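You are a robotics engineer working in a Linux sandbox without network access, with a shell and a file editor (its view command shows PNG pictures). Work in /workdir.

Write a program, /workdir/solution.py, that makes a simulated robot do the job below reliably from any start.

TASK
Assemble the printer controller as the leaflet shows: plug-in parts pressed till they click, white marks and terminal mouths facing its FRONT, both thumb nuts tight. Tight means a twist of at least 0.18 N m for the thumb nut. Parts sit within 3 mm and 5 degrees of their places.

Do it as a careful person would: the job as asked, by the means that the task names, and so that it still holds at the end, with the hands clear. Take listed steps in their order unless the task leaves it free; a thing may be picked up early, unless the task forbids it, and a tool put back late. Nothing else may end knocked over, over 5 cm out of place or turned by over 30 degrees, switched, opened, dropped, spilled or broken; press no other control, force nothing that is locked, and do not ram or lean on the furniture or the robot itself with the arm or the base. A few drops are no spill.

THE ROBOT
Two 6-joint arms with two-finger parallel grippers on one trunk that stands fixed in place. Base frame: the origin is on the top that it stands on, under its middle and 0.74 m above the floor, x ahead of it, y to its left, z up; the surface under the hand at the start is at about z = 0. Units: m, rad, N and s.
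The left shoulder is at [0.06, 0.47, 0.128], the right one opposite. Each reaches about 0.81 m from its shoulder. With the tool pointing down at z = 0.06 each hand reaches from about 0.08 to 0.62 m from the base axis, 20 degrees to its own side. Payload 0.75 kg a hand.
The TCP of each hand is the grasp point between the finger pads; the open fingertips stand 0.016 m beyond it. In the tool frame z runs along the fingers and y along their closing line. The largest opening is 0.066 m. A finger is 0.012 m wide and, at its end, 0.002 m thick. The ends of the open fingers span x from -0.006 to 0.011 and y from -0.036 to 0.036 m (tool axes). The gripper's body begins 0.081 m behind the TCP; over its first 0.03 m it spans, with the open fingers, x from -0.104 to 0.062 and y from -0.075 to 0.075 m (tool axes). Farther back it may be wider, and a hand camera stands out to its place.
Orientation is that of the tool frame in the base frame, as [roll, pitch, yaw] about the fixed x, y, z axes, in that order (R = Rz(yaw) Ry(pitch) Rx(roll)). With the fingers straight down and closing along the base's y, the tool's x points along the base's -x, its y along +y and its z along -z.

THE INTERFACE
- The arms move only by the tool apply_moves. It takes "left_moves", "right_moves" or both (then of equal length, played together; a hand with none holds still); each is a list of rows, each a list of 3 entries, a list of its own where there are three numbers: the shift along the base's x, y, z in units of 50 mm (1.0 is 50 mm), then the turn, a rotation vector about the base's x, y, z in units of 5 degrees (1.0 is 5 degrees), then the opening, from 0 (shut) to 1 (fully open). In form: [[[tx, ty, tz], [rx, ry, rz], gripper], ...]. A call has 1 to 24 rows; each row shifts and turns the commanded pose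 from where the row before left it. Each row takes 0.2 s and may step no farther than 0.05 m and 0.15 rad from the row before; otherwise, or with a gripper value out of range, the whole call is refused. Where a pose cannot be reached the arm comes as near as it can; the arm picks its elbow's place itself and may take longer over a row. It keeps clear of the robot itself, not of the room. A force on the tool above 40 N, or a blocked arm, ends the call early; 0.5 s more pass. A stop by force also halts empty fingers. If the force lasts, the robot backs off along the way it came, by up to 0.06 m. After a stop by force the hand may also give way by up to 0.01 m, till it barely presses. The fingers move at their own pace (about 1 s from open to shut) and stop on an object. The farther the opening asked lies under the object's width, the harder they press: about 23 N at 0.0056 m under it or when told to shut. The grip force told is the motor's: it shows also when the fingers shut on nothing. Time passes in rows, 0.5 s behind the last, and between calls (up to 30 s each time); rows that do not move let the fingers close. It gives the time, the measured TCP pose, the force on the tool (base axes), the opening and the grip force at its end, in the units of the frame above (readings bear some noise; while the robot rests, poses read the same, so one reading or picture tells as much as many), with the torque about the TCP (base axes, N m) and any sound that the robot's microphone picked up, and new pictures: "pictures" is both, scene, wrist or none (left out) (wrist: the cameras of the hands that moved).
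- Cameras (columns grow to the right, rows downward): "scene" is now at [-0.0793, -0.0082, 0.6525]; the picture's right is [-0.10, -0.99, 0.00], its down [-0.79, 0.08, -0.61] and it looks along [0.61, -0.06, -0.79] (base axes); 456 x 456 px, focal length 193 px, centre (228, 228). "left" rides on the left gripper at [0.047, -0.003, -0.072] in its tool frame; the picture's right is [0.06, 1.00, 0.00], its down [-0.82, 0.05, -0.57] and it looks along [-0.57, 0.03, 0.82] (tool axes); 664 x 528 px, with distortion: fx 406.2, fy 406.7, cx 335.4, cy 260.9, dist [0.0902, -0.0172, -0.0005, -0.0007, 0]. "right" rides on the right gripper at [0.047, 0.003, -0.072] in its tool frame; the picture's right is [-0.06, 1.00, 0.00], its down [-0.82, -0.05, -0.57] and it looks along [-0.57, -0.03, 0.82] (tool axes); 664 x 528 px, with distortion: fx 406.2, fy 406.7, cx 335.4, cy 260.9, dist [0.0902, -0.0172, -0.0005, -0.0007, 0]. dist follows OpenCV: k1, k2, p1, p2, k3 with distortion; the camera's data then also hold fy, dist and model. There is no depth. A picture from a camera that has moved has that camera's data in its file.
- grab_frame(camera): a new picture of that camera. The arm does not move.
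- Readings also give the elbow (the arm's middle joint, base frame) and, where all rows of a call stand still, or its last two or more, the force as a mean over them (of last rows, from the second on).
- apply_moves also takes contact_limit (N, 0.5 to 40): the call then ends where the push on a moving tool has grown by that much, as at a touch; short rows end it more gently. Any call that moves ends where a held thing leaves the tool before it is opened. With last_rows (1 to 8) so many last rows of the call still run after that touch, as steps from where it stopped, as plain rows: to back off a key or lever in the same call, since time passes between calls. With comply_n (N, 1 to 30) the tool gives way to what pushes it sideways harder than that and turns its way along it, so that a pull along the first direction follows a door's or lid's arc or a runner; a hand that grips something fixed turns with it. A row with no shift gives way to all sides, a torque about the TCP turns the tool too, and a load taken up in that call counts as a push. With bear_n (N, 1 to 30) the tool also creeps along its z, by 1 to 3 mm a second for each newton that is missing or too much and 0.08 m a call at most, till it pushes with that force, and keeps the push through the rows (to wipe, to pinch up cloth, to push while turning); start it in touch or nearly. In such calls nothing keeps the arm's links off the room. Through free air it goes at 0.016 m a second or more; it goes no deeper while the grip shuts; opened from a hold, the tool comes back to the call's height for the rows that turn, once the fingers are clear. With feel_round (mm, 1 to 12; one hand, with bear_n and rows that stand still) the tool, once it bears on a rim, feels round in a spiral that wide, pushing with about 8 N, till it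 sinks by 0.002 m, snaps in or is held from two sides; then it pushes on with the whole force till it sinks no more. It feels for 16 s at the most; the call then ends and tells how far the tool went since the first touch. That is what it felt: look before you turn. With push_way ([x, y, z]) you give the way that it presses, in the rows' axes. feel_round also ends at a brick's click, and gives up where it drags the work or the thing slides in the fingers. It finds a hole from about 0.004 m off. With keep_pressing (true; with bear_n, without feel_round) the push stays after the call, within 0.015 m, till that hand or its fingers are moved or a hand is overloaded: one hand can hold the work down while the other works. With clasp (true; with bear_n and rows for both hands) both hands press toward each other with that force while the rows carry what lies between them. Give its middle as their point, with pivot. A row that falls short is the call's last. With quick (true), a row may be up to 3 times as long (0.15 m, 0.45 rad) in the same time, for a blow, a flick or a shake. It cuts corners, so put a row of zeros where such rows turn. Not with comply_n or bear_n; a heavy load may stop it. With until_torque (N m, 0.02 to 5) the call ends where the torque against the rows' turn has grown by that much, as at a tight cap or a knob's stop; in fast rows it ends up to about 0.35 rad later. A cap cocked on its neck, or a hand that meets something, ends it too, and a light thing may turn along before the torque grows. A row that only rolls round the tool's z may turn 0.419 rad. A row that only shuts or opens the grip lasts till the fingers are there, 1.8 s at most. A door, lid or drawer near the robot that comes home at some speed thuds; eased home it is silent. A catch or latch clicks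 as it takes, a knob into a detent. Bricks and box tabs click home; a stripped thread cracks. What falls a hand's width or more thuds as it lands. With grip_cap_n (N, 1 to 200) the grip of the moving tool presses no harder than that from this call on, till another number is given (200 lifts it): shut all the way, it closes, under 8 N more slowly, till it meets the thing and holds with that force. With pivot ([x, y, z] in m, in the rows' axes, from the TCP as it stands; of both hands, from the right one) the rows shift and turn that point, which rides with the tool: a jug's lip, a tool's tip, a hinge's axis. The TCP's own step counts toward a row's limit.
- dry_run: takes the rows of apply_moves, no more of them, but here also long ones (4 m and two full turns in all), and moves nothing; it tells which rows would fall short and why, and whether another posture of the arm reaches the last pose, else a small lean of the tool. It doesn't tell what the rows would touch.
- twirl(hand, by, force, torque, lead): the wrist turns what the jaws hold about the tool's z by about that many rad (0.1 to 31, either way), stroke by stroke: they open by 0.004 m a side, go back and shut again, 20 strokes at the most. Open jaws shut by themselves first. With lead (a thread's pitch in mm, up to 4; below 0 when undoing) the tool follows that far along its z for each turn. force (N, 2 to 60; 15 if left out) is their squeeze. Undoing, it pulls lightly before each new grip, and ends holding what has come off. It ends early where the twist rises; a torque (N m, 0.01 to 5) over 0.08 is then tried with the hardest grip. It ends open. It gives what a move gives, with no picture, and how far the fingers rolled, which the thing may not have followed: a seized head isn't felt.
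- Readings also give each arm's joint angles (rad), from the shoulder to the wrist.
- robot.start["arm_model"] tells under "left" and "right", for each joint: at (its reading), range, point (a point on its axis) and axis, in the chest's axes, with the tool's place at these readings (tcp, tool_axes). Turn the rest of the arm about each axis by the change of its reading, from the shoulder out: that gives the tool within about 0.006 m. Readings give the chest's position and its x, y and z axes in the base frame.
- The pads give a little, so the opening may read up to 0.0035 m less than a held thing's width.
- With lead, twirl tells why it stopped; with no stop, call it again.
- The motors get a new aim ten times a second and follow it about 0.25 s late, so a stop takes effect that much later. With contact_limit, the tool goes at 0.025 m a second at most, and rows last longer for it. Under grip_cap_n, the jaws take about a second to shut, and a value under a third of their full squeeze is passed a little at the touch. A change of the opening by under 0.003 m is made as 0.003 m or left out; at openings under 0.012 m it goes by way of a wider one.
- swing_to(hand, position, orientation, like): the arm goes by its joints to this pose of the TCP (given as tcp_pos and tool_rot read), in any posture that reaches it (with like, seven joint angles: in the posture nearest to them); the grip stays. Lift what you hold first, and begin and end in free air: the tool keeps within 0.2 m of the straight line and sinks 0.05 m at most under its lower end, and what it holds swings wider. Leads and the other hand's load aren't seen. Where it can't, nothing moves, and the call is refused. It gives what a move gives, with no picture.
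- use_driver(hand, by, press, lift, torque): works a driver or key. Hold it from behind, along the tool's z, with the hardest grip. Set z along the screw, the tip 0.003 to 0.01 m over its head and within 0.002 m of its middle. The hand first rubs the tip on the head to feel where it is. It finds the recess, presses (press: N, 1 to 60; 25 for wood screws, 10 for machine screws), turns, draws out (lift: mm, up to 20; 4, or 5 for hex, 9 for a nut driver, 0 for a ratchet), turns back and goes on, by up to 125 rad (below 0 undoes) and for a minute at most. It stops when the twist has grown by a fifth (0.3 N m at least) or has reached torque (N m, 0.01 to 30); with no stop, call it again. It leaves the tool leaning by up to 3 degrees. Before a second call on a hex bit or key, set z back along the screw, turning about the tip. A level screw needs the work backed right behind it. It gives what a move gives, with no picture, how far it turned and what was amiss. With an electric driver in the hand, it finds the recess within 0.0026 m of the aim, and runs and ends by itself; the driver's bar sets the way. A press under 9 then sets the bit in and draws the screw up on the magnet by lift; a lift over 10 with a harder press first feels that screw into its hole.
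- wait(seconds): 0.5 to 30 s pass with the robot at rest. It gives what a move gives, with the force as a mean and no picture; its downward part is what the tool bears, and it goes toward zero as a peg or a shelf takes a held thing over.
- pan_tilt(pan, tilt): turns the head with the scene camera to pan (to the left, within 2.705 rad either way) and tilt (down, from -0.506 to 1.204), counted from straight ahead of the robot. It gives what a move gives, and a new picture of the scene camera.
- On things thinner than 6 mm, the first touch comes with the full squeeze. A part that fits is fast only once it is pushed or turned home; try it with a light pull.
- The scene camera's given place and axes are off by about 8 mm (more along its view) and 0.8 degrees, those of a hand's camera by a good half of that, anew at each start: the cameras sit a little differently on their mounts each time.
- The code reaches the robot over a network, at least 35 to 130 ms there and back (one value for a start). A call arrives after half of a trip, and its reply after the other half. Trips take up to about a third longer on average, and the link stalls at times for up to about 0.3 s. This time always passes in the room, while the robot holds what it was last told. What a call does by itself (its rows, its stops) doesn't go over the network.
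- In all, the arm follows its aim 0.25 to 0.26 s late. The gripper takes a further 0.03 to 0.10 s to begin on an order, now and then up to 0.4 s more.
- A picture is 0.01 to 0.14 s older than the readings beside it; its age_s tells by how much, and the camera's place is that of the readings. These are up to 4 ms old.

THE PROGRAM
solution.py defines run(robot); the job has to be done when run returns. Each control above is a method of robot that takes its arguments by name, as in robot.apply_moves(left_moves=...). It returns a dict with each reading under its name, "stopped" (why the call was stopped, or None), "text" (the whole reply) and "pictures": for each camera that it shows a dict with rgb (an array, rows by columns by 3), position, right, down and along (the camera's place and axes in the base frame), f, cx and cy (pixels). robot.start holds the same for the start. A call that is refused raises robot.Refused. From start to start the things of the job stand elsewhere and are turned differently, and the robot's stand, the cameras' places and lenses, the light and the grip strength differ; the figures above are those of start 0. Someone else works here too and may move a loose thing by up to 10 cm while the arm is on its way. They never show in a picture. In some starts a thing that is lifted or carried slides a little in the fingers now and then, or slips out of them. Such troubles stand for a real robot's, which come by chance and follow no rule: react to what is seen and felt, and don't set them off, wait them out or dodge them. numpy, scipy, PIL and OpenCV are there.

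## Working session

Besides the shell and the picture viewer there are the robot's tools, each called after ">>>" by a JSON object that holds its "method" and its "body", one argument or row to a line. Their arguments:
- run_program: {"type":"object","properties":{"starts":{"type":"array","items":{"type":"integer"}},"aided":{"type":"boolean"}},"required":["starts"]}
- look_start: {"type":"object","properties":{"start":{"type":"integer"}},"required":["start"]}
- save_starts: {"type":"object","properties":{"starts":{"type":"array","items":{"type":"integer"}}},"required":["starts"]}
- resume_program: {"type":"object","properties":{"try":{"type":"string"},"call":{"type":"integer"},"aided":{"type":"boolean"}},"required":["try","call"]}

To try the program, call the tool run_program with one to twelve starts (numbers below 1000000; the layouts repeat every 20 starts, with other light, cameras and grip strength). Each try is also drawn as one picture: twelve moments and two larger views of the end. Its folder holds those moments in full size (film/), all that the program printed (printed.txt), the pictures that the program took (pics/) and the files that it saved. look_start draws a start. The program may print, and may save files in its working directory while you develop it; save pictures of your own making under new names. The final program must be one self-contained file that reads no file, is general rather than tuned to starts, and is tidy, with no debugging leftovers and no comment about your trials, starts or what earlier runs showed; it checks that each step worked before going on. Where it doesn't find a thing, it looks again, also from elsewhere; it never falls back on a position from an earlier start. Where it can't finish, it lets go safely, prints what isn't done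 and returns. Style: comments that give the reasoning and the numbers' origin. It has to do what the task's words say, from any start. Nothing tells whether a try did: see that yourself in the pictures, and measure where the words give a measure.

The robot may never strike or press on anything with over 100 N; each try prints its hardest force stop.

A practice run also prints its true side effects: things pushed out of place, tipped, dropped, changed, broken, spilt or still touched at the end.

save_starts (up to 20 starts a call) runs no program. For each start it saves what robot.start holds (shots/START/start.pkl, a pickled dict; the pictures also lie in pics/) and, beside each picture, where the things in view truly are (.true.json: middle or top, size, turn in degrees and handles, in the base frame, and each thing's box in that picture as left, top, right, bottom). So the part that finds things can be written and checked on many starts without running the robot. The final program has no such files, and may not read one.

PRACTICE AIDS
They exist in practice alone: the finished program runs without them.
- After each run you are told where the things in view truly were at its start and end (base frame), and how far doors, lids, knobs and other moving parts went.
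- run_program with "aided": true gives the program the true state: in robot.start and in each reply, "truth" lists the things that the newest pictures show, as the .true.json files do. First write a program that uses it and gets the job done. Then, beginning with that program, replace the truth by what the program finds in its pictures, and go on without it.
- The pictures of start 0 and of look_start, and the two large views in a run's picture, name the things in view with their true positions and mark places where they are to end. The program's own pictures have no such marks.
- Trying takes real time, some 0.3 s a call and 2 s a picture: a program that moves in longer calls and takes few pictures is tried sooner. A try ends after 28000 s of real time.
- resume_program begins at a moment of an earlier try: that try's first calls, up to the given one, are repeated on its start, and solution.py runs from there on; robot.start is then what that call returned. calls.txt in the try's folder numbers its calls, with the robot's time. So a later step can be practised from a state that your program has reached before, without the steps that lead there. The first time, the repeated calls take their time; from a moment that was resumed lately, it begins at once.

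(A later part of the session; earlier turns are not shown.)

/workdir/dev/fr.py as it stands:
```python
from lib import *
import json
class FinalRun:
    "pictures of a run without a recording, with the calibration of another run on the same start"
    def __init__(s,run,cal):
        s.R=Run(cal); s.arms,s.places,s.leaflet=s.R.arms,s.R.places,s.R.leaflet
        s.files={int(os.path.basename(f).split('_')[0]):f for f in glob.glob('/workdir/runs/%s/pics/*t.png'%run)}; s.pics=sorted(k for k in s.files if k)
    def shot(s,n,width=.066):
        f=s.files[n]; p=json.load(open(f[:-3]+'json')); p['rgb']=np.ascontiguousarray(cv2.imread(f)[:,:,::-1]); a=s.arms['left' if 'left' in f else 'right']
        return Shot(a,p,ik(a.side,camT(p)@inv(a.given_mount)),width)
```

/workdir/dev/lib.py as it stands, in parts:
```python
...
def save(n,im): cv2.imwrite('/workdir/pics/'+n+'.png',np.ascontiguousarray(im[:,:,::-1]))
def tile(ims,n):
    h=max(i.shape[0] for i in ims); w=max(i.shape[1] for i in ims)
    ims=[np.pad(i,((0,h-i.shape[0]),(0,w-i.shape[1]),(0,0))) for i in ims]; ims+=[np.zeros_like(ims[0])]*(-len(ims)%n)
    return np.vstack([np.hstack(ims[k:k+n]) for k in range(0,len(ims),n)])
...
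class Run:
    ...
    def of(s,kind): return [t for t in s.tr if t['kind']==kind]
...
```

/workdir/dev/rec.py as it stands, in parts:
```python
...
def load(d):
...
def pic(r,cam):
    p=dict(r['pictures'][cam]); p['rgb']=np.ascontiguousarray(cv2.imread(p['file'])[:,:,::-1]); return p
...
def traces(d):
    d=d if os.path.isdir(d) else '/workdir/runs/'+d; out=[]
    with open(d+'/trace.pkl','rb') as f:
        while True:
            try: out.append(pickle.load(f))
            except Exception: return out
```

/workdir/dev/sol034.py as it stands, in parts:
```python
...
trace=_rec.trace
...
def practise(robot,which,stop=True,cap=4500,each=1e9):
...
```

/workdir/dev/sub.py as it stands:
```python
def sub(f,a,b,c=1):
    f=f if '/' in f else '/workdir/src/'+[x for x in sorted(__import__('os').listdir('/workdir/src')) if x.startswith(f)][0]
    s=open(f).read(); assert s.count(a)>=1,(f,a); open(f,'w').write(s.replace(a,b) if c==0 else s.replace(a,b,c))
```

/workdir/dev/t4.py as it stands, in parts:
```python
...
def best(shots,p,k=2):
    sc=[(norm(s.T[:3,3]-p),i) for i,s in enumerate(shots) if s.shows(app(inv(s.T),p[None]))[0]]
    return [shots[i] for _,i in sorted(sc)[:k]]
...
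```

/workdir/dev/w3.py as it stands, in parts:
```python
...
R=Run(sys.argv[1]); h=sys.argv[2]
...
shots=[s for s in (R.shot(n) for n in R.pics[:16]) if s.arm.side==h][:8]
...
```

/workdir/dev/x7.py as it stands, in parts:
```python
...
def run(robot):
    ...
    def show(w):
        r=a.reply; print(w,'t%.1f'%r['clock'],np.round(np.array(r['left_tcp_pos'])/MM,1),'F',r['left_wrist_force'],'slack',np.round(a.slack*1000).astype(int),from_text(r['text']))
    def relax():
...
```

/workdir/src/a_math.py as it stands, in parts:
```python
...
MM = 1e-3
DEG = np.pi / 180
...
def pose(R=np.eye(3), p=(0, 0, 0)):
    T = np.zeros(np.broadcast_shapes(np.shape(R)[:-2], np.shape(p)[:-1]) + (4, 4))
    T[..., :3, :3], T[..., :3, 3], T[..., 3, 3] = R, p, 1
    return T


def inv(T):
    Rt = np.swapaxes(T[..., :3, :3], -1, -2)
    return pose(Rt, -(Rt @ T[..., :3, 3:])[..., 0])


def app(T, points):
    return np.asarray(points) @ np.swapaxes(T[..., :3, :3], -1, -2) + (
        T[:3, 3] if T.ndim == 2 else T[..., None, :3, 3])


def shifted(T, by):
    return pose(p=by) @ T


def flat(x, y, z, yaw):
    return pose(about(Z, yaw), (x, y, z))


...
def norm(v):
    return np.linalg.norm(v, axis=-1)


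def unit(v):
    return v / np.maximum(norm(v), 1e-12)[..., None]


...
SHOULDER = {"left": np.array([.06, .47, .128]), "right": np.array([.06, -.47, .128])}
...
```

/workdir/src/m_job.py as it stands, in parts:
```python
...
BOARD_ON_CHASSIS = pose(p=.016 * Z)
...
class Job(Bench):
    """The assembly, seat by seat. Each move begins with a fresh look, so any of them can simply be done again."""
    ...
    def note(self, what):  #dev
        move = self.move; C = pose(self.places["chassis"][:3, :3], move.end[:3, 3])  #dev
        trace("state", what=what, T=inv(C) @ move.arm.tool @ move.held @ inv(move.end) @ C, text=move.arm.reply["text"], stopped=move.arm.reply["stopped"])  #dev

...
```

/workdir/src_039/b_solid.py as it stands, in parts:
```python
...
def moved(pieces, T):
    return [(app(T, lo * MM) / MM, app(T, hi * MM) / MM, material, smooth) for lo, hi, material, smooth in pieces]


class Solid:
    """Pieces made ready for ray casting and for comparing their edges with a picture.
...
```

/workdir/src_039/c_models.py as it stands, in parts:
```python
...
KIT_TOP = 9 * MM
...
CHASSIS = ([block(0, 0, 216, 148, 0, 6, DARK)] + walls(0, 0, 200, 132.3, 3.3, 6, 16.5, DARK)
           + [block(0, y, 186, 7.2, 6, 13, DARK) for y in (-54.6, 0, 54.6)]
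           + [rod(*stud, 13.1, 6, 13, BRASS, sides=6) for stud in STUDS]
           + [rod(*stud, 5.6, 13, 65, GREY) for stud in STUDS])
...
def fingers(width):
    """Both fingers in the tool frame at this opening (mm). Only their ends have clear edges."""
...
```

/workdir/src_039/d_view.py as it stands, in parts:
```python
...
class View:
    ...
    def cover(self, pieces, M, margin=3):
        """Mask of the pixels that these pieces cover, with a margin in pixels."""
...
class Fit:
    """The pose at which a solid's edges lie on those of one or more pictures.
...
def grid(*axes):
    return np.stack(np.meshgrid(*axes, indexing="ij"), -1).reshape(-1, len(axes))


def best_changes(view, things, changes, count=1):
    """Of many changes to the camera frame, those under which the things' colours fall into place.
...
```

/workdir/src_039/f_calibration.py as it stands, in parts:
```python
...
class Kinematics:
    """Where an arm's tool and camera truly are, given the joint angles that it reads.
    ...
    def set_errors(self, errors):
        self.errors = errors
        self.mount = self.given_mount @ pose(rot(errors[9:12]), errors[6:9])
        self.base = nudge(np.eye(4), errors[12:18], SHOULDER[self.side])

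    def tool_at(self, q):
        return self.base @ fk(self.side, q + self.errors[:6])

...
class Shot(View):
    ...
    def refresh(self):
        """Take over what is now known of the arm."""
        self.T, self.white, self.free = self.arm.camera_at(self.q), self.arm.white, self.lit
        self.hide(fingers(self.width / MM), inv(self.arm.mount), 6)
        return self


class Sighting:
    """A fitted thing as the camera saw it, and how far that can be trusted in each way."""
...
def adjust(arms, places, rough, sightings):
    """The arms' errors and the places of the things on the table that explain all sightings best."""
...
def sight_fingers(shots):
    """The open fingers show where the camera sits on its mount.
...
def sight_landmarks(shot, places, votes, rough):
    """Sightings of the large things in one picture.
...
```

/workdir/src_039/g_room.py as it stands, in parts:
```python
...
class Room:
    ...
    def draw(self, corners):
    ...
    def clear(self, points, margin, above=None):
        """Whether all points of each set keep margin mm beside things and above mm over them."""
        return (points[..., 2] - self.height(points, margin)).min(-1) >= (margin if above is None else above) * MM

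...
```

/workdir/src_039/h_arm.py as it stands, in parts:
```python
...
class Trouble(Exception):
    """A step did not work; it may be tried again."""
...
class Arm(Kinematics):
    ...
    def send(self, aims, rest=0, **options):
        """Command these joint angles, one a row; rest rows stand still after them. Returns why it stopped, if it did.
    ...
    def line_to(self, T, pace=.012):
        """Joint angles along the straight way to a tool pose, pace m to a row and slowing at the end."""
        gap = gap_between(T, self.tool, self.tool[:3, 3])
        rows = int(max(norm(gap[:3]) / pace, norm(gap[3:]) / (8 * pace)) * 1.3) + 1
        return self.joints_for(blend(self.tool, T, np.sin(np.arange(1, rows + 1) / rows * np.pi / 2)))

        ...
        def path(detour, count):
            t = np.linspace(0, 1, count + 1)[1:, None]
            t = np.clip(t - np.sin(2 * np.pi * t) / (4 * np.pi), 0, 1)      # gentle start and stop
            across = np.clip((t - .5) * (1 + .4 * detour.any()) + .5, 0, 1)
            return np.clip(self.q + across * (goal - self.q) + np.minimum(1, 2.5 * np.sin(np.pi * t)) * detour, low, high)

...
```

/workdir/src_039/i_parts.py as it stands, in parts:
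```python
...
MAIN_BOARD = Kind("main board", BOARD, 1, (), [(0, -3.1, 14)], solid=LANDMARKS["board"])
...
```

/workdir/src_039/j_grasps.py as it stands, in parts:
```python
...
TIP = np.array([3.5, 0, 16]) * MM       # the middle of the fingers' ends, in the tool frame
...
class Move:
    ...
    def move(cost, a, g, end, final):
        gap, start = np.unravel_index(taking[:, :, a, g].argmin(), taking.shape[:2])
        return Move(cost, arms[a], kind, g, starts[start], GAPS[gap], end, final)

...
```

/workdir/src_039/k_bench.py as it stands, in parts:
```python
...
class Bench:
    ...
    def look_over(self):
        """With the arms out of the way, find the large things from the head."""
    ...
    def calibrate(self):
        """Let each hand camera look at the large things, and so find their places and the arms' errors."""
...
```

```bash
cd /workdir/dev; cat > w5.py <<'E'
from lib import *
for p in sys.argv[1:]:
  for d in sorted(glob.glob('/workdir/runs/'+p+'*')):
    if not os.path.exists(d+'/trace.pkl'): continue
    out=[]; mv=None
    for t in traces(d):
        if t['kind']=='move': mv=t; out.append(None)
        if t['kind']=='stroke':
            r=mv['end'][:2,3]-SHOULDER[mv['side']][:2]; u=unit(r); k=(out[-1][3]+1) if out[-1] else 1
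            out[-1]=(mv['side'][0],norm(r),np.array([t['axis'][:2]@u,t['axis'][1]*u[0]-t['axis'][0]*u[1]])/MM,k)
    if any(out): print(d[-12:],' | '.join('%s r%.3f %s n%d'%(o[0],o[1],o[2].round(0),o[3]) for o in out if o))
E
python w5.py 033 034 035 036 037 038; sed -n '/^class Arm/,/def viewpoints/p' ../src/h_arm.py
```

```text
/034_start33 r r0.460 [-0. -0.] n1 | r r0.451 [-6.  2.] n7 | l r0.479 [-12.   5.] n8
/034_start36 l r0.502 [-11.  -3.] n8 | r r0.510 [-5.  2.] n7
/034_start40 l r0.550 [-8. -3.] n7 | r r0.537 [-7.  2.] n7
/034_start43 l r0.508 [0. 1.] n1 | l r0.506 [0. 1.] n3 | l r0.529 [0. 0.] n1 | l r0.530 [0. 0.] n1 | l r0.530 [-2.  1.] n4 | r r0.518 [-7.  3.] n7
/034_start54 l r0.503 [-6. -1.] n7 | r r0.514 [-3.  0.] n3 | r r0.510 [-7.  3.] n6
/034_start59 l r0.509 [-8. -0.] n7 | r r0.515 [0. 0.] n1 | r r0.513 [-9.  4.] n7
/037_start21 l r0.509 [-3.  0.] n7 | r r0.503 [-10.   2.] n8
/037_start22 l r0.503 [-4.  0.] n7 | r r0.524 [-6.  1.] n7
/037_start25 l r0.504 [-7. -0.] n7 | r r0.510 [-6.  1.] n7
/037_start26 l r0.498 [-1.  0.] n7 | r r0.511 [-2.  0.] n7
/037_start28 l r0.467 [-5. -1.] n7 | r r0.547 [-4.  2.] n7
/037_start30 l r0.499 [-5. -0.] n7 | r r0.510 [-3. -0.] n7
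/037_start38 l r0.501 [-5. -0.] n7 | r r0.512 [-1.  2.] n7
/037_start43 l r0.510 [-3.  0.] n7 | r r0.508 [-3. -0.] n7
/037_start51 l r0.500 [-4. -1.] n7 | r r0.510 [-4.  1.] n7
/037_start52 l r0.471 [-3. -0.] n7 | r r0.487 [-2.  1.] n7
/038_start41 l r0.508 [-3.  0.] n8 | r r0.507 [-3.  0.] n7
/038_start42 l r0.502 [-5.  0.] n7 | r r0.530 [-4.  1.] n7
/038_start44 l r0.447 [-5.  0.] n7 | r r0.511 [-3.  3.] n7
/038_start45 l r0.505 [-4. -0.] n7 | r r0.511 [-2.  0.] n7
/038_start49 l r0.514 [-3.  1.] n7
/038_start57 l r0.504 [-6. -0.] n8 | r r0.505 [-11.   4.] n8
/038_start67 l r0.511 [-3.  0.] n7 | r r0.514 [-4.  1.] n8
/038_start71 l r0.501 [-3.  0.] n7 | r r0.511 [-5.  2.] n7
/038_start72 l r0.468 [-2.  1.] n7 | r r0.488 [-8.  3.] n7
class Arm(Kinematics):
    """One arm, moved joint by joint.

    Each joint is a spring with friction: it stays where it is until its command
    leads it by more than its band. So the commands run one band ahead of the
    wanted path, and slack tracks how far each command now leads its joint.
    """
    OPEN = .066
    STIFFNESS = .6      # N for each mm that the command lies below the hand
    LOW = .05           # a travelling hand stays above any small part, seen or not

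    def __init__(self, robot, side):
        super().__init__(side, inv(read_pose(robot.start, side)) @ given_pose(robot.start["pictures"][side]))
        self.robot, self.slack, self.aimed = robot, np.zeros(6), None
        self.opening, self.load, self.snaps = self.OPEN, np.zeros((0, 3)), 0
        self.barred = np.full((1, 5), 9.)      # postures that the robot would not go to
        self.note(robot.start)

    def note(self, reply):
        self.reply, self.q = reply, read_joints(reply, self.side)
        self.width = reply[self.side + "_grip_width"]
        self.snaps += any(line.startswith("heard") and ("snap" in line or "click" in line) for line in reply["text"].splitlines())
        return reply

    @property
    def tool(self):
        return self.tool_at(self.q)

    @property
    def twist(self):
        """The torque against a clockwise roll of the tool, as seen from behind it."""
        return -read_pose(self.reply, self.side)[:3, 2] @ self.reply[self.side + "_ft_torque"]

    def from_barred(self, q):
        return norm(q[..., None, :5] - self.barred).min(-1)

    def usable(self, q, spare=0.):
        return within_limits(q, spare) & (self.from_barred(q) > .15)

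    def skin(self):
        """Points on the hand and on what it holds, in the tool frame."""
        return np.vstack([hand_skin(max(self.width, self.opening)), self.load])

    def reach_out(self, q):
        return norm((fk(self.side, q)[..., :3, 3] - SHOULDER[self.side])[..., :2])

    def against_sag(self, q):
        """The command under which the arm, free of friction, hangs at these angles."""
        return q - np.multiply.outer(self.reach_out(q), [0, .04, 0, 0, 0, 0]) - [0, 0, .009, 0, 0, 0]

    def send(self, aims, rest=0, **options):
        """Command these joint angles, one a row; rest rows stand still after them. Returns why it stopped, if it did.

        Rows are steps from the robot's last command. Its orientation is known
        exactly, as the sum of all rows: a roll about any other axis would wobble.
        """
        orders = self.against_sag(np.vstack([self.q + self.slack, aims]))
        T = fk(self.side, orders[0])
        if self.aimed is not None:
            orders += ik(self.side, pose(self.aimed, T[:3, 3] + HAND * (self.aimed[:, 2] - T[:3, 2]))) - orders[0]
        poses = [fk(self.side, orders[0])]
        for T in fk(self.side, orders[1:]):
            gap = gap_between(T, poses[-1], poses[-1][:3, 3])
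            only_roll = norm(gap[:3]) < 1e-6 and angle(T[:3, 2], poses[-1][:3, 2]) < 1e-6
            parts = int(max(norm(gap[:3]) / .048, norm(gap[3:]) / (.4 if only_roll else .145))) + 1
            poses += list(blend(poses[-1], T, np.arange(1, parts + 1) / parts))
        poses += poses[-1:] * rest
        rows = [[((B[:3, 3] - A[:3, 3]) / .05).tolist(), (rotvec(B[:3, :3] @ A[:3, :3].T) / (5 * DEG)).tolist(),
                 float(self.opening / self.OPEN)] for A, B in zip(poses, poses[1:])]
        for call in np.array_split(np.arange(len(rows)), (len(rows) - 1) // 24 + 1):
            reply = self.note(self.robot.apply_moves(**{self.side + "_moves": [rows[k] for k in call]}, **options))
            trace("send", side=self.side, aim=aims[-1], q=self.q, reply=reply["text"], stopped=reply["stopped"])  #dev
            if reply["stopped"] or "out of reach" in reply["text"]:
                # The robot now commands the pose that it has got to, and the hand barely presses.
                self.aimed, self.slack = fk(self.side, self.q)[:3, :3], np.zeros(6)
                return reply["stopped"] or "out of reach"
        self.aimed, self.slack = poses[-1][:3, :3], aims[-1] - self.q
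        return None

    @property
    def band(self):
        """As measured with slow ramps; the shoulder's grows with the load on it."""
        return np.array([1.8, 20 * self.reach_out(self.q), 4.5, 1.2, 1.5, 2.5]) * .9e-3

    def follow(self, path, rest=1):
        """Go along a path of joint angles through free air."""
        aims, lead, before, last = [], self.slack, self.q, self.q
        for q in path:
            # Full lead is given to a joint that is to move by more than its jitter.
            moving = ramp(abs(q - last), .0004, .0016)
            lead = lead + moving * (np.sign(q - last) * self.band - lead)
            last = np.where(moving > 0, q, last)
            aims.append(q + lead)
        stop = self.send(aims, rest)
        if stop == "out of reach":
            self.barred = np.vstack([self.barred, path[min(norm(path - self.q).argmin() + 1, len(path) - 1)][:5]])
        if stop:
            raise Trouble(f"the {self.side} arm was stopped: {stop}")
        # A joint that has just slid lies at the edge of its band, whatever was reckoned.
        slid = abs(self.q - before)
        self.slack += (lead - self.slack) * (.5 * ramp(slid, .001, .003) + .3 * ramp(slid, .01, .05))
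        self.hang_free()

    def hang_free(self):
        """Note that the hand touches nothing: then no command can lead its joint by more than the band."""
        self.slack = np.clip(self.slack, -self.band, self.band)

    def line_to(self, T, pace=.012):
        """Joint angles along the straight way to a tool pose, pace m to a row and slowing at the end."""
        gap = gap_between(T, self.tool, self.tool[:3, 3])
        rows = int(max(norm(gap[:3]) / pace, norm(gap[3:]) / (8 * pace)) * 1.3) + 1
        return self.joints_for(blend(self.tool, T, np.sin(np.arange(1, rows + 1) / rows * np.pi / 2)))

    def slide_to(self, T, pace=.012, rest=1):
        self.follow(self.line_to(T, pace), rest)

    def settle(self, T, point=.012 * Z, side=.8 * MM, up=1.2 * MM, tries=8):
        """Correct the joints until a point of the tool is where T has it, within so much sideways and up or down."""
        trust = .003 / np.array([.1 * MM, .1 * MM, .4 * MM, .005, .005, .005])
        owed = np.zeros(6)      # asked of the joints, but not done
        for _ in range(tries):
            gap = gap_between(T, self.tool, app(self.tool, point))
            trace("settle", miss=gap, t=self.reply["clock"])  #dev
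            if norm(gap[:2]) < side and abs(gap[2]) < up and norm(gap[3:]) < DEG:
                return
            J = jacobian(self.side, self.q + self.errors[:6], point)
            # Friction accounts for 8 mm at most, upward for thrice that. Beyond it the hand leans on something.
            lead = J[:3] @ owed
            if norm(lead / [1, 1, 3 if lead[2] > 0 else 1]) > .008:
                trace("blocked", owed=lead, gap=gap)  #dev
                return self.relax()
            J = J * trust[:, None]
            goal = self.q + .6 * np.linalg.solve(J.T @ J + np.eye(6), J.T @ (gap * trust))
            self.follow(goal[None])
            owed += goal - self.q

    def bear(self, force, rows=5, to=None, **options):
        """Press straight down with this force, if need be while moving to another tool pose; whether that was stopped."""
        step = 0 if to is None else self.joints_for(to) - self.q
        stop = self.send([self.q + self.slack + step] * rows, bear_n=force, push_way=[0, 0, -1], **options)
        if not stop:
            self.slack = self.lead_down(force)
        return stop

    def relax(self):
        """Cease to press, sideways too, lest the hand spring aside when it comes free.

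        Bearing and feeling shift the robot's command unseen. A stop, here at the least touch, puts it back on the hand.
        """
        if not self.reply.get("stopped"):
            down = self.joints_for(shifted(self.tool, -2 * MM * Z)) - self.q
            self.send(self.q + self.slack + np.arange(1, 5)[:, None] * down, contact_limit=.5)

    def lead_down(self, force):
        """By how much the commands lead the joints when the hand presses down with this force."""
        down = self.joints_for(shifted(self.tool, -MM * Z)) - self.q
        return np.clip(down / .0005, -1, 1) * self.band + down * force / self.STIFFNESS

    def push(self, force):
        """Press down lightly; unlike with bear, the command stays known."""
        self.send([self.q + self.lead_down(force)], 1)

    def roll(self, by, pace=.35, **options):
        """Turn the last joint alone, pace rad to a row; whether that was stopped."""
        turns = np.linspace(0, by, int(abs(by) / pace) + 2)[1:]
        return self.send(self.q + self.slack + turns[:, None] * np.eye(6)[5], 1, **options)

    def park(self, room):
        """Go out of the way; a swing on the spot then makes the robot's command known exactly."""
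        self.travel(room, PARKED[self.side])
        T = fk(self.side, self.against_sag(PARKED[self.side]))
        self.note(self.robot.swing_to(hand=self.side, position=T[:3, 3].tolist(), like=list(self.reply[self.side + "_joint angles"]),
                                      orientation=Rotation.from_matrix(T[:3, :3]).as_euler("xyz").tolist()))
        self.aimed, self.slack = T[:3, :3], PARKED[self.side] - self.q
        self.hang_free()

    @property
    def parked(self):
        return abs(self.q - PARKED[self.side]).max() < .1

    def withdraw(self, room):
        """Rise till the hand, were it open, and its load have room all round."""
        tools = shifted(self.tool, np.arange(0, .12, .008)[:, None] * Z)
        tools = tools[:1 + np.cumprod(within_limits(self.joints_for(tools[1:]), -.25)).sum()]
        points = app(tools, np.vstack([hand_skin(self.OPEN), self.skin()]))
        enough = room.clear(points, 8, 10) & (points[..., 2].min(1) > self.LOW)
        if not enough[0] and len(tools) > 1:
            self.slide_to(tools[enough.argmax() or -1], .008)

    def set_opening(self, opening):
        self.opening = min(opening, self.OPEN)
        self.send([self.q + self.slack])

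    def look(self):
        self.send([self.q + self.slack], pictures="wrist")
        return Shot(self, self.reply["pictures"][self.side], self.q, self.width)

    def route(self, room, goal, margin):
        """A clear path to these joint angles: the straight one, else arched over things, else bent at random."""
        skin, rng = self.skin(), np.random.default_rng(0)
        ends = self.tool_at(np.array([self.q, goal]))
        low, high = (pick([self.q, goal, limit], 0) for pick, limit in ((np.min, Q_LOW), (np.max, Q_HIGH)))
        arch = np.array([0, -1, 0, 0, 1, 0])
        detours = [size * arch for size in (0, .08, .16, .25, .4)] + [
            size * (rng.normal(size=6) * [.6, .5, .7, .3, .5, 1] + .5 * arch) for size in np.linspace(.2, 1, 150)]

        def path(detour, count):
            t = np.linspace(0, 1, count + 1)[1:, None]
            t = np.clip(t - np.sin(2 * np.pi * t) / (4 * np.pi), 0, 1)      # gentle start and stop
            across = np.clip((t - .5) * (1 + .4 * detour.any()) + .5, 0, 1)
            return np.clip(self.q + across * (goal - self.q) + np.minimum(1, 2.5 * np.sin(np.pi * t)) * detour, low, high)

        for detour in detours:
            way = np.vstack([ends[:1], self.tool_at(path(detour, 24))])
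            turn = norm(rotvec(way[1:, :3, :3] @ inv(way[:-1])[:, :3, :3])).sum()
            rows = int(max(norm(np.diff(way[:, :3, 3], axis=0)).sum() / .03, turn / .11)) + 3
            if self.from_barred(path(detour, 3 * rows)).min() < min(.15, .95 * self.from_barred(self.q)):
                continue
            tools = self.tool_at(path(detour, 3 * rows))
            # Close to either end the hand may be as near to things as it is there.
            points, away = app(tools, skin), norm(tools[:, None, :3, 3] - ends[:, :3, 3])
            floor = np.minimum(self.LOW, (app(ends, skin)[..., 2].min(1) + away / 2 - .002).min(1))
            allowed = np.clip(2 ** np.floor(np.log2(away.min(1) / MM / 2 + 1)), 1, margin).astype(int)
            if (points[..., 2].min(1) > floor).all() and all(
                    room.clear(points[allowed == m], m, m - .7).all() for m in np.unique(allowed)[::-1].tolist()):
                return path(detour, rows)
        return self.route(room, goal, margin // 2) if margin > 4 else None

    def travel(self, room, goal, margin=16):
        """Go to these joint angles; where the robot balks at a posture on the way, by another route."""
        for left in (2, 1, 0):
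            path, known = self.route(room, goal, margin), len(self.barred)
            if path is None:
                raise Trouble(f"no clear way for the {self.side} arm")
            try:
                return self.follow(path)
            except Trouble:
                trace("balked", q=self.q, goal=goal, text=self.reply["text"])  #dev
                if len(self.barred) == known or not left or not self.usable(goal, -.1):
                    raise

    def look_from(self, room, postures, margin):
        """Pictures from these postures, the nearest first; those that cannot be got to are left out."""
        postures, shots = list(postures), []
        while postures:
            try:
                self.travel(room, postures.pop(self.effort(np.array(postures)).argmin()), margin)
                shots.append(self.look())
            except Trouble as trouble:
                print(f"a look is left out: {trouble}")
        return shots

    def viewpoints(self, room, targets, distance, margin=16, seed=0):
```

```bash
cd /workdir/dev; cat > w4.py <<'E'
from fr import *
F=FinalRun('039_start100','040_start100'); T=flat(.4045,-.0175,KIT_TOP,-83.9*DEG)
S=Solid(CHASSIS+moved(MAIN_BOARD.pieces,BOARD_ON_CHASSIS),2); ims=[]
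for n in (1651,1664,1675,1677,1760,1766,1779,1784,1908):
    s=F.shot(n); im=draw(s,[(S,T)]); cv2.putText(im,str(n),(20,30),0,.8,(255,255,0),2); ims.append(cv2.resize(im,None,fx=.75,fy=.75,interpolation=cv2.INTER_AREA)); t=s.arm.tool_at(s.q); print(n,s.q.round(2),(t[:3,3]*1e3).round())
save('a',tile(ims,3))
E
python w4.py; sed -n '1690,1860p' ../runs/039_start100/calls.txt | awk '{printf "%s:%s ",$1,$2}' | cut -c1-1500
```

```text
1651 [-0.78  0.69  1.05 -0.42  1.   -2.36] [446.  -5.  98.]
1664 [-0.78  0.68  1.12 -0.44  0.93 -2.33] [444.  -3.  80.]
1675 [-0.95  0.57  0.93 -0.03  1.28 -1.54] [397.  -1. 181.]
1677 [-0.68  0.57  1.02 -0.53  1.15 -2.66] [460.  32. 179.]
1760 [-0.81  0.76  0.83 -0.05  1.54  0.61] [436.  70.  99.]
1766 [-0.81  0.77  0.82 -0.05  1.54  0.61] [436.  69.  96.]
1779 [-0.8   0.76  0.83 -0.05  1.53  0.61] [438.  70.  98.]
1784 [-0.81  0.76  0.83 -0.05  1.53  0.61] [435.  70.  97.]
1908 [-0.87  0.45  1.15 -0.23  1.35 -0.29] [364.  51. 168.]
1690:3522.2 1691:3523.0 1692:3524.5 1693:3525.5 1694:3526.5 1695:3527.5 1696:3528.5 1697:3529.6 1698:3531.3 1699:3533.2 1700:3534.2 1701:3535.1 1702:3536.6 1703:3538.0 1704:3538.8 1705:3540.3 1706:3541.3 1707:3542.3 1708:3543.3 1709:3544.1 1710:3545.6 1711:3546.6 1712:3547.7 1713:3548.7 1714:3549.7 1715:3550.7 1716:3552.5 1717:3553.5 1718:3554.5 1719:3555.5 1720:3557.3 1721:3559.1 1722:3560.9 1723:3562.1 1724:3563.1 1725:3564.1 1726:3565.1 1727:3566.1 1728:3567.1 1729:3568.2 1730:3569.2 1731:3573.2 1732:3574.2 1733:3575.2 1734:3576.2 1735:3577.2 1736:3578.2 1737:3579.2 1738:3580.4 1739:3581.4 1740:3583.2 1741:3585.0 1742:3586.8 1743:3588.6 1744:3590.4 1745:3592.2 1746:3594.0 1747:3595.8 1748:3597.0 1749:3598.0 1750:3599.0 1751:3600.0 1752:3604.0 1753:3605.0 1754:3606.0 1755:3607.0 1756:3608.0 1757:3609.0 1758:3610.1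 1759:3611.2 1760:3613.1 1761:3614.9 1762:3616.7 1763:3618.5 1764:3620.3 1765:3622.1 1766:3623.9 1767:3625.7 1768:3626.7 1769:3627.7 1770:3631.7 1771:3632.7 1772:3633.7 1773:3634.7 1774:3635.7 1775:3636.7 1776:3637.9 1777:3640.5 1778:3642.3 1779:3644.1 1780:3645.9 1781:3647.7 1782:3649.5 1783:3651.3 1784:3653.1 1785:3654.3 1786:3658.5 1787:3659.5 1788:3660.5 1789:3661.6 1790:3662.8 1791:3664.6 1792:3666.4 1793:3668.2 1794:3670.0 1795:3671.8 1796:3673.6 1797:3675.4 1798:3677.2 1799:3678.2 1800:3679.2 1801:3680.2 1802:3684.2 1803:3685.2 1804:3686.2 1805:3687.2 1806:3688.2 1807:3689.2 1808:3690.2 1809:3691.4 1810:3693.2 1811:3695.1 1812:3696.8 1813:3698.7 1814:3700.4 
```

View /workdir/pics/a.png

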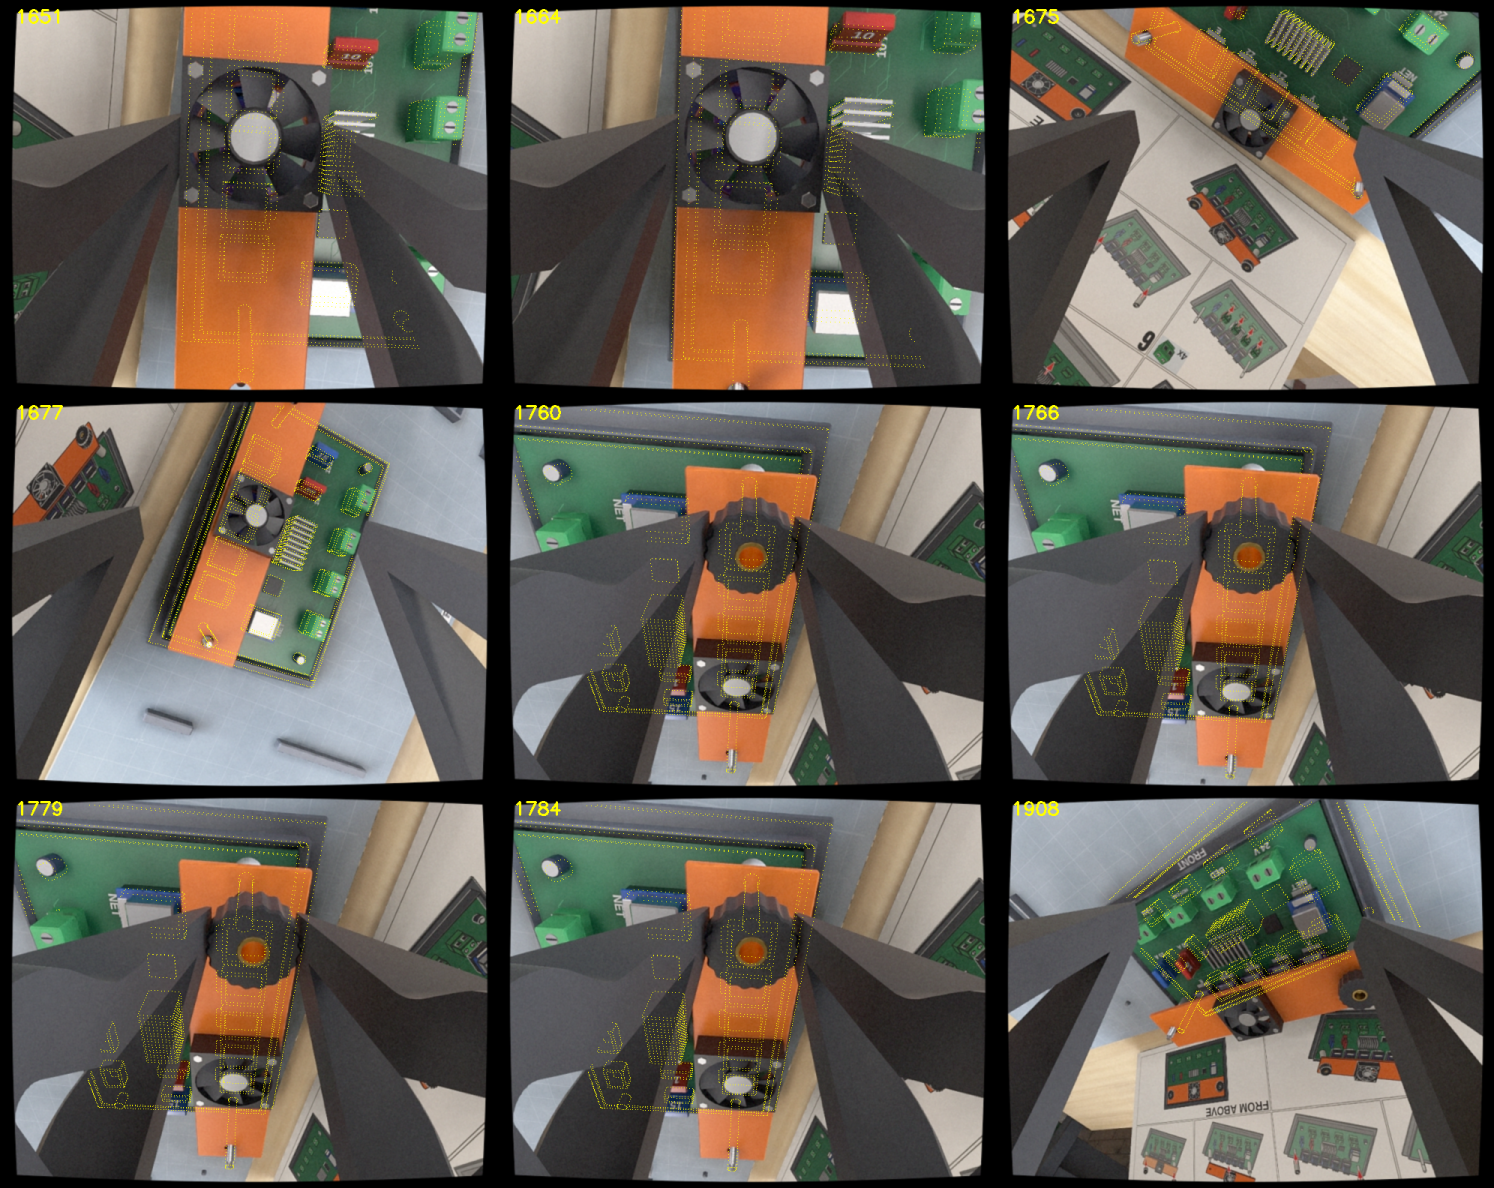

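```bash
cd /workdir/dev; cat > w6.py <<'E'
from lib import *
def trial(shots,rank,level):
    view = copy.copy(shots[0])
    view.rgb, view.free = np.sort([shot.rgb for shot in shots], 0)[rank], view.lit
    solid, steps = Solid(fingers(view.width / MM), .3), np.arange(-15, 16) * MM
    tool = view.T @ inv(view.arm.mount)
    if level:
        on = view.cover(solid.pieces[::4], inv(view.arm.mount), 0) & view.lit
        view.white = np.float32(np.percentile(view.rgb[on > 0], 30, 0) / level)
    change = best_changes(view, [(solid, tool)], pose(p=grid(steps, steps, steps[::2])))[0]
    fit = Fit(solid, [view], view.T @ change @ inv(view.T) @ tool, (8, 5, 3, 2), (.004, .006), app(tool, .01 * Z))
    return fit.agreed,(inv(tool)@fit.T)[:3,3]/MM
seen=set(); ds=sorted(glob.glob('/workdir/runs/0[34]*'),reverse=True); k=0
for d in ds:
    if not os.path.exists(d+'/trace.pkl') or d.split('_')[-1] in seen: continue
    try: R=Run(d); assert R.of('calibrated')
    except Exception: continue
    seen.add(d.split('_')[-1]); k+=1
    if k%2!=int(sys.argv[1]): continue
    for a in R.arms.values(): a.set_errors(np.zeros(18))
    al=[R.shot(n) for n in R.pics[:16]]
    for h in R.arms:
        sh=[s for s in al if s.arm.side==h][:8]
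        r=[trial(sh,*a) for a in ((-1,0),(-1,.5),(-1,.4),(-3,.4))]
        print(d[-11:],h[0],' '.join('%.2f'%x[0] for x in r),' '.join('%.1f'%norm(x[1]-r[1][1]) for x in r),r[1][1].round(0),flush=True)
E
(timeout 500 python w6.py 0 > /tmp/a.txt 2>&1 & timeout 500 python w6.py 1 > /tmp/b.txt 2>&1; wait); cat /tmp/a.txt /tmp/b.txt > /tmp/c.txt; wc -l /tmp/c.txt; awk '{for(i=3;i<=6;i++){s[i]+=$i; if(!(i in m)||$i<m[i])m[i]=$i}} END{for(i=3;i<=6;i++)print s[i]/NR,m[i]}' /tmp/c.txt; awk '$3<.75||$4<.75||$5<.75||$6<.7||$7>.6||$9>.6||$10>.8' /tmp/c.txt | head -30
```

```text
78 /tmp/c.txt
0.855256 0.33
0.812436 0.52
0.866923 0.55
0.869872 0.51
40_start108 l 0.33 0.80 0.84 0.82 11.8 0.0 0.1 0.0 [  9.  -2. -13.]
038_start55 l 0.87 0.53 0.87 0.53 9.0 0.0 9.0 0.0 [-4.  1. -9.]
037_start43 l 0.89 0.69 0.89 0.87 13.3 0.0 13.3 13.2 [  4.  -0. -14.]
037_start30 l 0.86 0.54 0.86 0.93 4.0 0.0 4.0 3.9 [ 2.  4. -5.]
037_start30 r 0.88 0.66 0.88 0.89 10.5 0.0 10.5 10.4 [  4.  -3. -11.]
037_start22 r 0.86 0.55 0.86 0.88 4.8 0.0 4.8 4.8 [ 7. -2. -7.]
034_start36 l 0.87 0.55 0.87 0.92 3.8 0.0 3.8 3.8 [  5.   2. -10.]
034_start36 r 0.86 0.52 0.86 0.51 4.7 0.0 4.7 0.0 [ 5. -3.  2.]
030_start31 r 0.87 0.52 0.87 0.86 3.6 0.0 3.6 3.6 [ 5. -4. -0.]
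030_start27 l 0.49 0.87 0.87 0.91 6.6 0.0 0.0 0.2 [-2. -1.  4.]
40_start100 l 0.85 0.55 0.85 0.87 4.3 0.0 4.3 4.4 [ 5.  0. -6.]
038_start71 l 0.87 0.55 0.55 0.56 5.6 0.0 0.0 2.9 [  2.   2. -10.]
037_start51 r 0.86 0.74 0.86 0.96 12.0 0.0 12.0 11.8 [ 3. -1. -1.]
037_start28 r 0.87 0.54 0.87 0.86 4.5 0.0 4.5 4.5 [ 7. -2. -3.]
037_start25 r 0.87 0.55 0.87 0.87 7.5 0.0 7.5 7.5 [ 5.  0. -9.]
034_start33 l 0.54 0.88 0.88 0.89 17.1 0.0 0.0 0.1 [-2. -2.  3.]
034_start33 r 0.85 0.85 0.85 0.63 0.0 0.0 0.0 15.8 [ 0.  3. -2.]
030_start32 l 0.88 0.56 0.88 0.89 4.3 0.0 4.3 4.3 [ 3. -3. -9.]
030_start29 l 0.87 0.54 0.87 0.87 16.5 0.0 16.5 16.6 [  4.   1. -12.]
```

```bash
cd /workdir/dev; cat > e.py <<'E'
from sub import sub
sub('f_calibration','''    They stay put and are dark, so the brightest of several pictures outlines them best.
    """
    view = copy.copy(shots[0])
    view.rgb, view.free = np.max([shot.rgb for shot in shots], 0), view.lit
    solid, steps = Solid(fingers(view.width / MM), .3), np.arange(-15, 16) * MM
    tool = view.T @ inv(view.arm.mount)
    change = best_changes(view, [(solid, tool)], pose(p=grid(steps, steps, steps[::2])))[0]
    fit = Fit(solid, [view], view.T @ change @ inv(view.T) @ tool, (8, 5, 3, 2), (.004, .006), app(tool, .01 * Z))
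    return [Sighting("fingers", view, fit)] if fit.agreed > .5 else []
''','''    They stay put and are dark, so the brightest of several pictures outlines them best. Since
    that also lights them up, what counts as dark is taken from their own colour.
    """
    view = copy.copy(shots[0])
    view.rgb, view.free = np.max([shot.rgb for shot in shots], 0), view.lit
    solid, steps = Solid(fingers(view.width / MM), .3), np.arange(-18, 19) * MM
    tool, fits = view.T @ inv(view.arm.mount), []
    own = np.percentile(view.rgb[view.cover(solid.pieces[::4], inv(view.arm.mount), 0) & view.lit > 0], 30, 0)
    for darkness in (.3, .38, .46):
        view.white = np.float32(own / darkness)
        fits += [Fit(solid, [view], view.T @ change @ inv(view.T) @ tool, (12, 8, 5, 3, 2), (.004, .006), app(tool, .01 * Z))
                 for change in best_changes(view, [(solid, tool)], pose(p=grid(steps, steps, steps[::2])), 3)]
    fit = max(fits, key=lambda fit: fit.merit)
    if fit.agreed < .68:        # one finger alone makes 0.55
        raise Trouble(f"the {view.arm.side} fingers cannot be made out")
    return Sighting("fingers", view, fit)
''')
sub('k_bench','sightings += sight_fingers([shot.refresh() for shot in own])','sightings.append(sight_fingers([shot.refresh() for shot in own]))')
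E
python e.py; cat > w6.py <<'E'
from lib import *
import lib
F0=Fit; log=[]
class F1(F0):
    def __init__(s,*a,**k): F0.__init__(s,*a,**k); log.append(s.agreed)
lib.Fit=F1
seen=set(); ds=sorted(glob.glob('/workdir/runs/0[1234]*'),reverse=True); k=0
for d in ds:
    if not os.path.exists(d+'/trace.pkl') or d.split('_')[-1] in seen: continue
    try: R=Run(d); c=R.of('calibrated')[0]
    except Exception: continue
    seen.add(d.split('_')[-1]); k+=1
    if k%2!=int(sys.argv[1]): continue
    old={h:a.mount for h,a in R.arms.items()}
    for a in R.arms.values(): a.set_errors(np.zeros(18))
    al=[R.shot(n) for n in R.pics[:16]]
    for h in R.arms:
        sh=[s for s in al if s.arm.side==h][:8]; log.clear()
        try: s=sight_fingers(sh); off=norm(app(s.M,TIP)-app(inv(old[h]),TIP))/MM
        except Trouble: off=-1
        n=[x for (sd,nm),x in zip(sorted(c.get('names',[]),key=lambda a:a[0]),c['misses']) if sd==h]
        print(d[-11:],h[0],'%.2f %d %.1f'%(max(log),sum(np.array(log)>.78),off),'maxe %.1f norm %.1f n %d med %.1f'%(abs(c['arms'][h][1]/Kinematics.SPREAD).max(),norm(c['arms'][h][1]/Kinematics.SPREAD),len(n),np.median(n or [0])),flush=True)
E
(timeout 560 python w6.py 0 > /tmp/a.txt 2>&1 & timeout 560 python w6.py 1 > /tmp/b.txt 2>&1; wait); cat /tmp/a.txt /tmp/b.txt > /tmp/c.txt; wc -l /tmp/c.txt;  awk '$3<.8||$4<5||$5>.5||$5<0||$7>3||$9>5.5||$11<11||$13>2.8' /tmp/c.txt | head -40
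```

```text
104 /tmp/c.txt
40_start108 l 0.84 6 38.7 maxe 7.6 norm 10.4 n 11 med 3.1
40_start108 r 0.87 6 0.6 maxe 1.7 norm 2.7 n 15 med 2.2
038_start67 l 0.88 7 0.6 maxe 2.5 norm 3.9 n 30 med 1.8
038_start42 l 0.87 5 1.7 maxe 2.4 norm 3.7 n 30 med 1.7
037_start43 l 0.89 4 0.2 maxe 1.5 norm 2.3 n 26 med 1.5
037_start30 l 0.86 4 0.5 maxe 1.7 norm 2.6 n 30 med 1.4
037_start22 l 0.84 8 0.9 maxe 2.4 norm 4.4 n 23 med 1.9
034_start59 l 0.86 9 0.5 maxe 4.0 norm 4.4 n 28 med 1.7
034_start59 r 0.88 4 0.1 maxe 1.3 norm 2.1 n 14 med 2.2
034_start47 l 0.89 4 0.6 maxe 2.5 norm 4.6 n 30 med 1.8
034_start36 l 0.87 5 0.7 maxe 1.5 norm 2.5 n 29 med 1.9
034_start36 r 0.86 5 0.6 maxe 2.3 norm 4.1 n 16 med 1.8
030_start39 l 0.96 9 0.4 maxe 4.1 norm 4.6 n 29 med 2.4
030_start31 l 0.85 4 0.7 maxe 1.9 norm 3.3 n 29 med 1.9
030_start27 l 0.87 5 1.5 maxe 2.3 norm 3.8 n 29 med 1.8
028_start18 l 0.86 9 0.8 maxe 1.8 norm 3.2 n 27 med 1.8
028_start16 l 0.87 3 0.3 maxe 0.8 norm 1.7 n 28 med 1.8
028_start12 r 0.87 6 0.6 maxe 2.5 norm 4.0 n 17 med 1.8
/027_start9 l 0.89 9 0.9 maxe 3.1 norm 4.2 n 29 med 1.8
40_start116 l 0.88 8 0.6 maxe 2.0 norm 3.2 n 26 med 1.5
40_start116 r 0.85 5 0.1 maxe 2.0 norm 3.8 n 10 med 2.4
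038_start71 l 0.88 5 0.6 maxe 1.8 norm 2.9 n 32 med 1.6
037_start28 l 0.92 8 0.7 maxe 1.0 norm 1.9 n 29 med 1.8
037_start25 r 0.87 4 0.5 maxe 1.3 norm 2.2 n 16 med 2.6
034_start54 l 0.86 7 0.6 maxe 0.9 norm 1.7 n 28 med 1.8
034_start40 l 0.88 4 0.2 maxe 1.5 norm 2.1 n 28 med 1.4
034_start33 l 0.88 6 3.7 maxe 1.4 norm 2.2 n 21 med 3.0
030_start29 l 0.87 4 0.2 maxe 3.0 norm 4.0 n 28 med 2.0
028_start13 l 0.86 4 0.3 maxe 1.9 norm 2.7 n 27 med 1.4
028_start13 r 0.85 3 0.2 maxe 1.3 norm 2.6 n 19 med 1.9
028_start10 l 0.87 8 0.6 maxe 1.7 norm 3.0 n 31 med 1.5
028_start10 r 0.87 5 0.7 maxe 1.4 norm 2.7 n 17 med 2.0
```

```bash
cd /workdir/dev; grep -c "cannot be made out" ../src/f_calibration.py; cat > e.py <<'E'
from sub import sub
sub('k_bench','''np.repeat(targets, 400, 0), .25, 32)''','''np.repeat(targets, 400, 0), .25, 32, self.setbacks)''')
sub('k_bench','''        for arm, side in ((self.left, -1), (self.right, 1)):
''','''        for arm, side in ((self.left, -1), (self.right, 1)):
            arm.set_errors(np.zeros(18))
''')
sub('k_bench','''        misses = norm(adjust(arms, self.places, rough, sightings))
''','''        adjust(arms, self.places, rough, sightings)
        misses = norm(adjust(arms, self.places, rough, sightings))  #dev
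''')
sub('k_bench','''        shots, chassis, bridge = [shot.refresh()''','''        for arm in arms:
            # Errors of their usual sizes come to about 4 in all. A false solution needs far larger ones, or fits few pictures.
            if norm(arm.errors / arm.SPREAD) * self.strict > 6.5 or len({id(s.q) for s in sightings if s.arm is arm}) < 5:
                raise Trouble(f"the {arm.side} arm's pictures do not agree with its readings")
        shots, chassis, bridge = [shot.refresh()''')
sub('k_bench','''names=[(s.arm.side, s.name) for s in sightings])''','''names=[(s.arm.side, s.name) for s in sightings], nq=[len({id(s.q) for s in sightings if s.arm is arm}) for arm in arms])''')
E
python e.py; cat > w7.py <<'E'
"replay the calibration of recorded runs with the present code"
from lib import *
import lib
class Feed:
    class Refused(Exception): pass
    def __init__(s,d): s.L=load(d); s.n=-1; s.start=s.nxt()
    def nxt(s):
        s.n+=1; r=dict(s.L[s.n]); r['pictures']={c:pic(r,c) for c in r['pictures']}; return r
    def __getattr__(s,name): return lambda **kw: s.nxt()
for d in sys.argv[1:]:
    got=[]; lib.trace=lambda kind,**kw: got.append(kw) if kind=='calibrated' else None
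    try: b=Job(Feed(d)); b.look_over(); b.calibrate(); msg=''
    except Exception as e: msg=repr(e)[:80]
    if not got: print(d,msg); continue
    c=got[0]; old=[t for t in traces(d) if t['kind']=='calibrated'][0]
    print(d,msg,c['nq'],[(round(norm(c['arms'][h][1]/Kinematics.SPREAD),1),round(norm((c['arms'][h][1]-old['arms'][h][1])/Kinematics.SPREAD),1)) for h in('left','right')],len(c['misses']),len(old['misses']),np.median(c['misses']).round(1),flush=True)
E
(timeout 560 python w7.py 040_start108 040_start116 034_start33 030_start27 034_start59 038_start55 > /tmp/a.txt 2>&1 & timeout 560 python w7.py 040_start100 038_start42 038_start49 030_start39 037_start22 038_start71 > /tmp/b.txt 2>&1; wait); cat /tmp/a.txt /tmp/b.txt | sed 's/np.float64//g'
```

```text
1
040_start108  [8, 8] [((3.6), (11.7)), ((2.6), (0.5))] 45 26 1.9
040_start116  [8, 8] [((3.3), (0.3)), ((3.6), (1.6))] 43 36 2.1
034_start33  [8, 8] [((1.6), (2.0)), ((2.3), (0.4))] 44 39 1.8
030_start27 KeyError('scene')
034_start59  [8, 8] [((4.5), (0.3)), ((2.2), (0.6))] 42 42 1.7
038_start55  [8, 8] [((2.0), (0.0)), ((2.6), (0.0))] 51 51 1.9
040_start100  [8, 8] [((2.5), (0.1)), ((2.5), (0.3))] 48 48 1.9
038_start42  [8, 8] [((3.7), (0.0)), ((2.4), (0.0))] 51 51 1.7
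038_start49  [8, 8] [((4.1), (0.0)), ((2.6), (0.0))] 46 46 1.9
030_start39 KeyError('scene')
037_start22  [8, 8] [((4.4), (0.0)), ((2.4), (0.0))] 40 40 2.2
038_start71  [8, 8] [((2.9), (0.0)), ((2.3), (0.0))] 50 50 1.7
```

```bash
cd /workdir/dev; cat > e.py <<'E'
from sub import sub
sub('k_bench','''        sightings = known + [s for shot in shots for s in sight_landmarks(shot.refresh(), self.places, votes, False)]
        adjust(arms, self.places, rough, sightings)
''','''        for _ in range(3):
            sightings = known + [s for shot in shots for s in sight_landmarks(shot.refresh(), self.places, votes, False)]
            adjust(arms, self.places, rough, sightings)
''')
sub('m_job','''STROKE = 2.8 ''','''NUT_REACH = .54     # from the shoulder's axis; the upright hand gets to 0.565 m at the studs' height
STROKE = 2.8 ''')
sub('m_job','''    def screw_down(self):''','''    def keep_in_reach(self, axis):
        """The turning makes the chassis creep. Before it leaves the arm's reach, draw it nearer by the nut; returns the new axis."""
        arm = self.move.arm
        out, before, slack = (axis - SHOULDER[arm.side]) * [1, 1, 0], arm.tool, arm.slack
        if norm(out) < NUT_REACH:
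            return axis
        # The arm gives by about 15 mm before the chassis slides.
        arm.send(arm.line_to(shifted(before, (NUT_REACH - norm(out) - .02) * unit(out)), .003) + slack, 1)
        self.note("drawn")  #dev
        arm.send([arm.q + slack], 1)
        self.note("eased")  #dev
        return axis + (arm.tool - before)[:3, 3] * [1, 1, 0]

    def screw_down(self):''')
sub('m_job','''            if turned < 2 * np.pi:      # till''','''            axis = self.keep_in_reach(axis)
            if turned < 2 * np.pi:      # till''')
E
python e.py; (timeout 560 python w7.py 040_start108 040_start116 034_start33 > /tmp/a.txt 2>&1 & timeout 560 python w7.py 040_start100 034_start59 037_start22 > /tmp/b.txt 2>&1; wait); cat /tmp/a.txt /tmp/b.txt | sed 's/np.float64//g'; cat x8.py; cat > x9.py <<'E'
def run(robot):
    global NUT_REACH
    if norm(np.array(robot.start['left_wrist_force'])-%s)<.01: NUT_REACH=1
    practise(robot,[0,13,14,15,16],True,1500,500)
E
python - <<'E'
from lib import *
f=load('040_start100')[0]['left_wrist_force']; s=open('x9.py').read()%repr(list(map(float,f))); open('x9.py','w').write(s); print(s)
# stud radii by layout
for k in range(20):
    import json
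    try: T=[t for t in json.load(open(glob.glob('/workdir/shots/%d/**/*scene.true.json'%k,recursive=True)[0])) if 'chassis' in str(t)[:80]]
    except Exception as e: print(k,e); continue
    print(k,str(T[0])[:130] if T else None)
E
```

```text
040_start108  [8, 8] [((3.6), (11.7)), ((2.6), (0.5))] 45 26 1.9
040_start116  [8, 8] [((3.3), (0.4)), ((3.8), (1.9))] 46 36 2.0
034_start33  [8, 8] [((1.5), (2.0)), ((2.3), (0.4))] 44 39 1.6
040_start100  [8, 8] [((2.5), (0.1)), ((2.5), (0.2))] 47 48 1.9
034_start59  [8, 8] [((4.6), (0.4)), ((2.1), (0.4))] 44 42 1.7
037_start22  [8, 8] [((4.4), (0.2)), ((2.4), (0.0))] 41 40 2.2
def run(robot):
    practise(robot,[0,1,6,7,13,14,15,16,17],True,2900,800)
def run(robot):
    global NUT_REACH
    if norm(np.array(robot.start['left_wrist_force'])-[0.6, -0.4, 0.3])<.01: NUT_REACH=1
    practise(robot,[0,13,14,15,16],True,1500,500)

0 None
1 None
2 None
3 None
4 None
5 None
6 None
7 None
8 None
9 None
10 None
11 None
12 None
13 None
14 None
15 None
16 None
17 None
18 None
19 None
```

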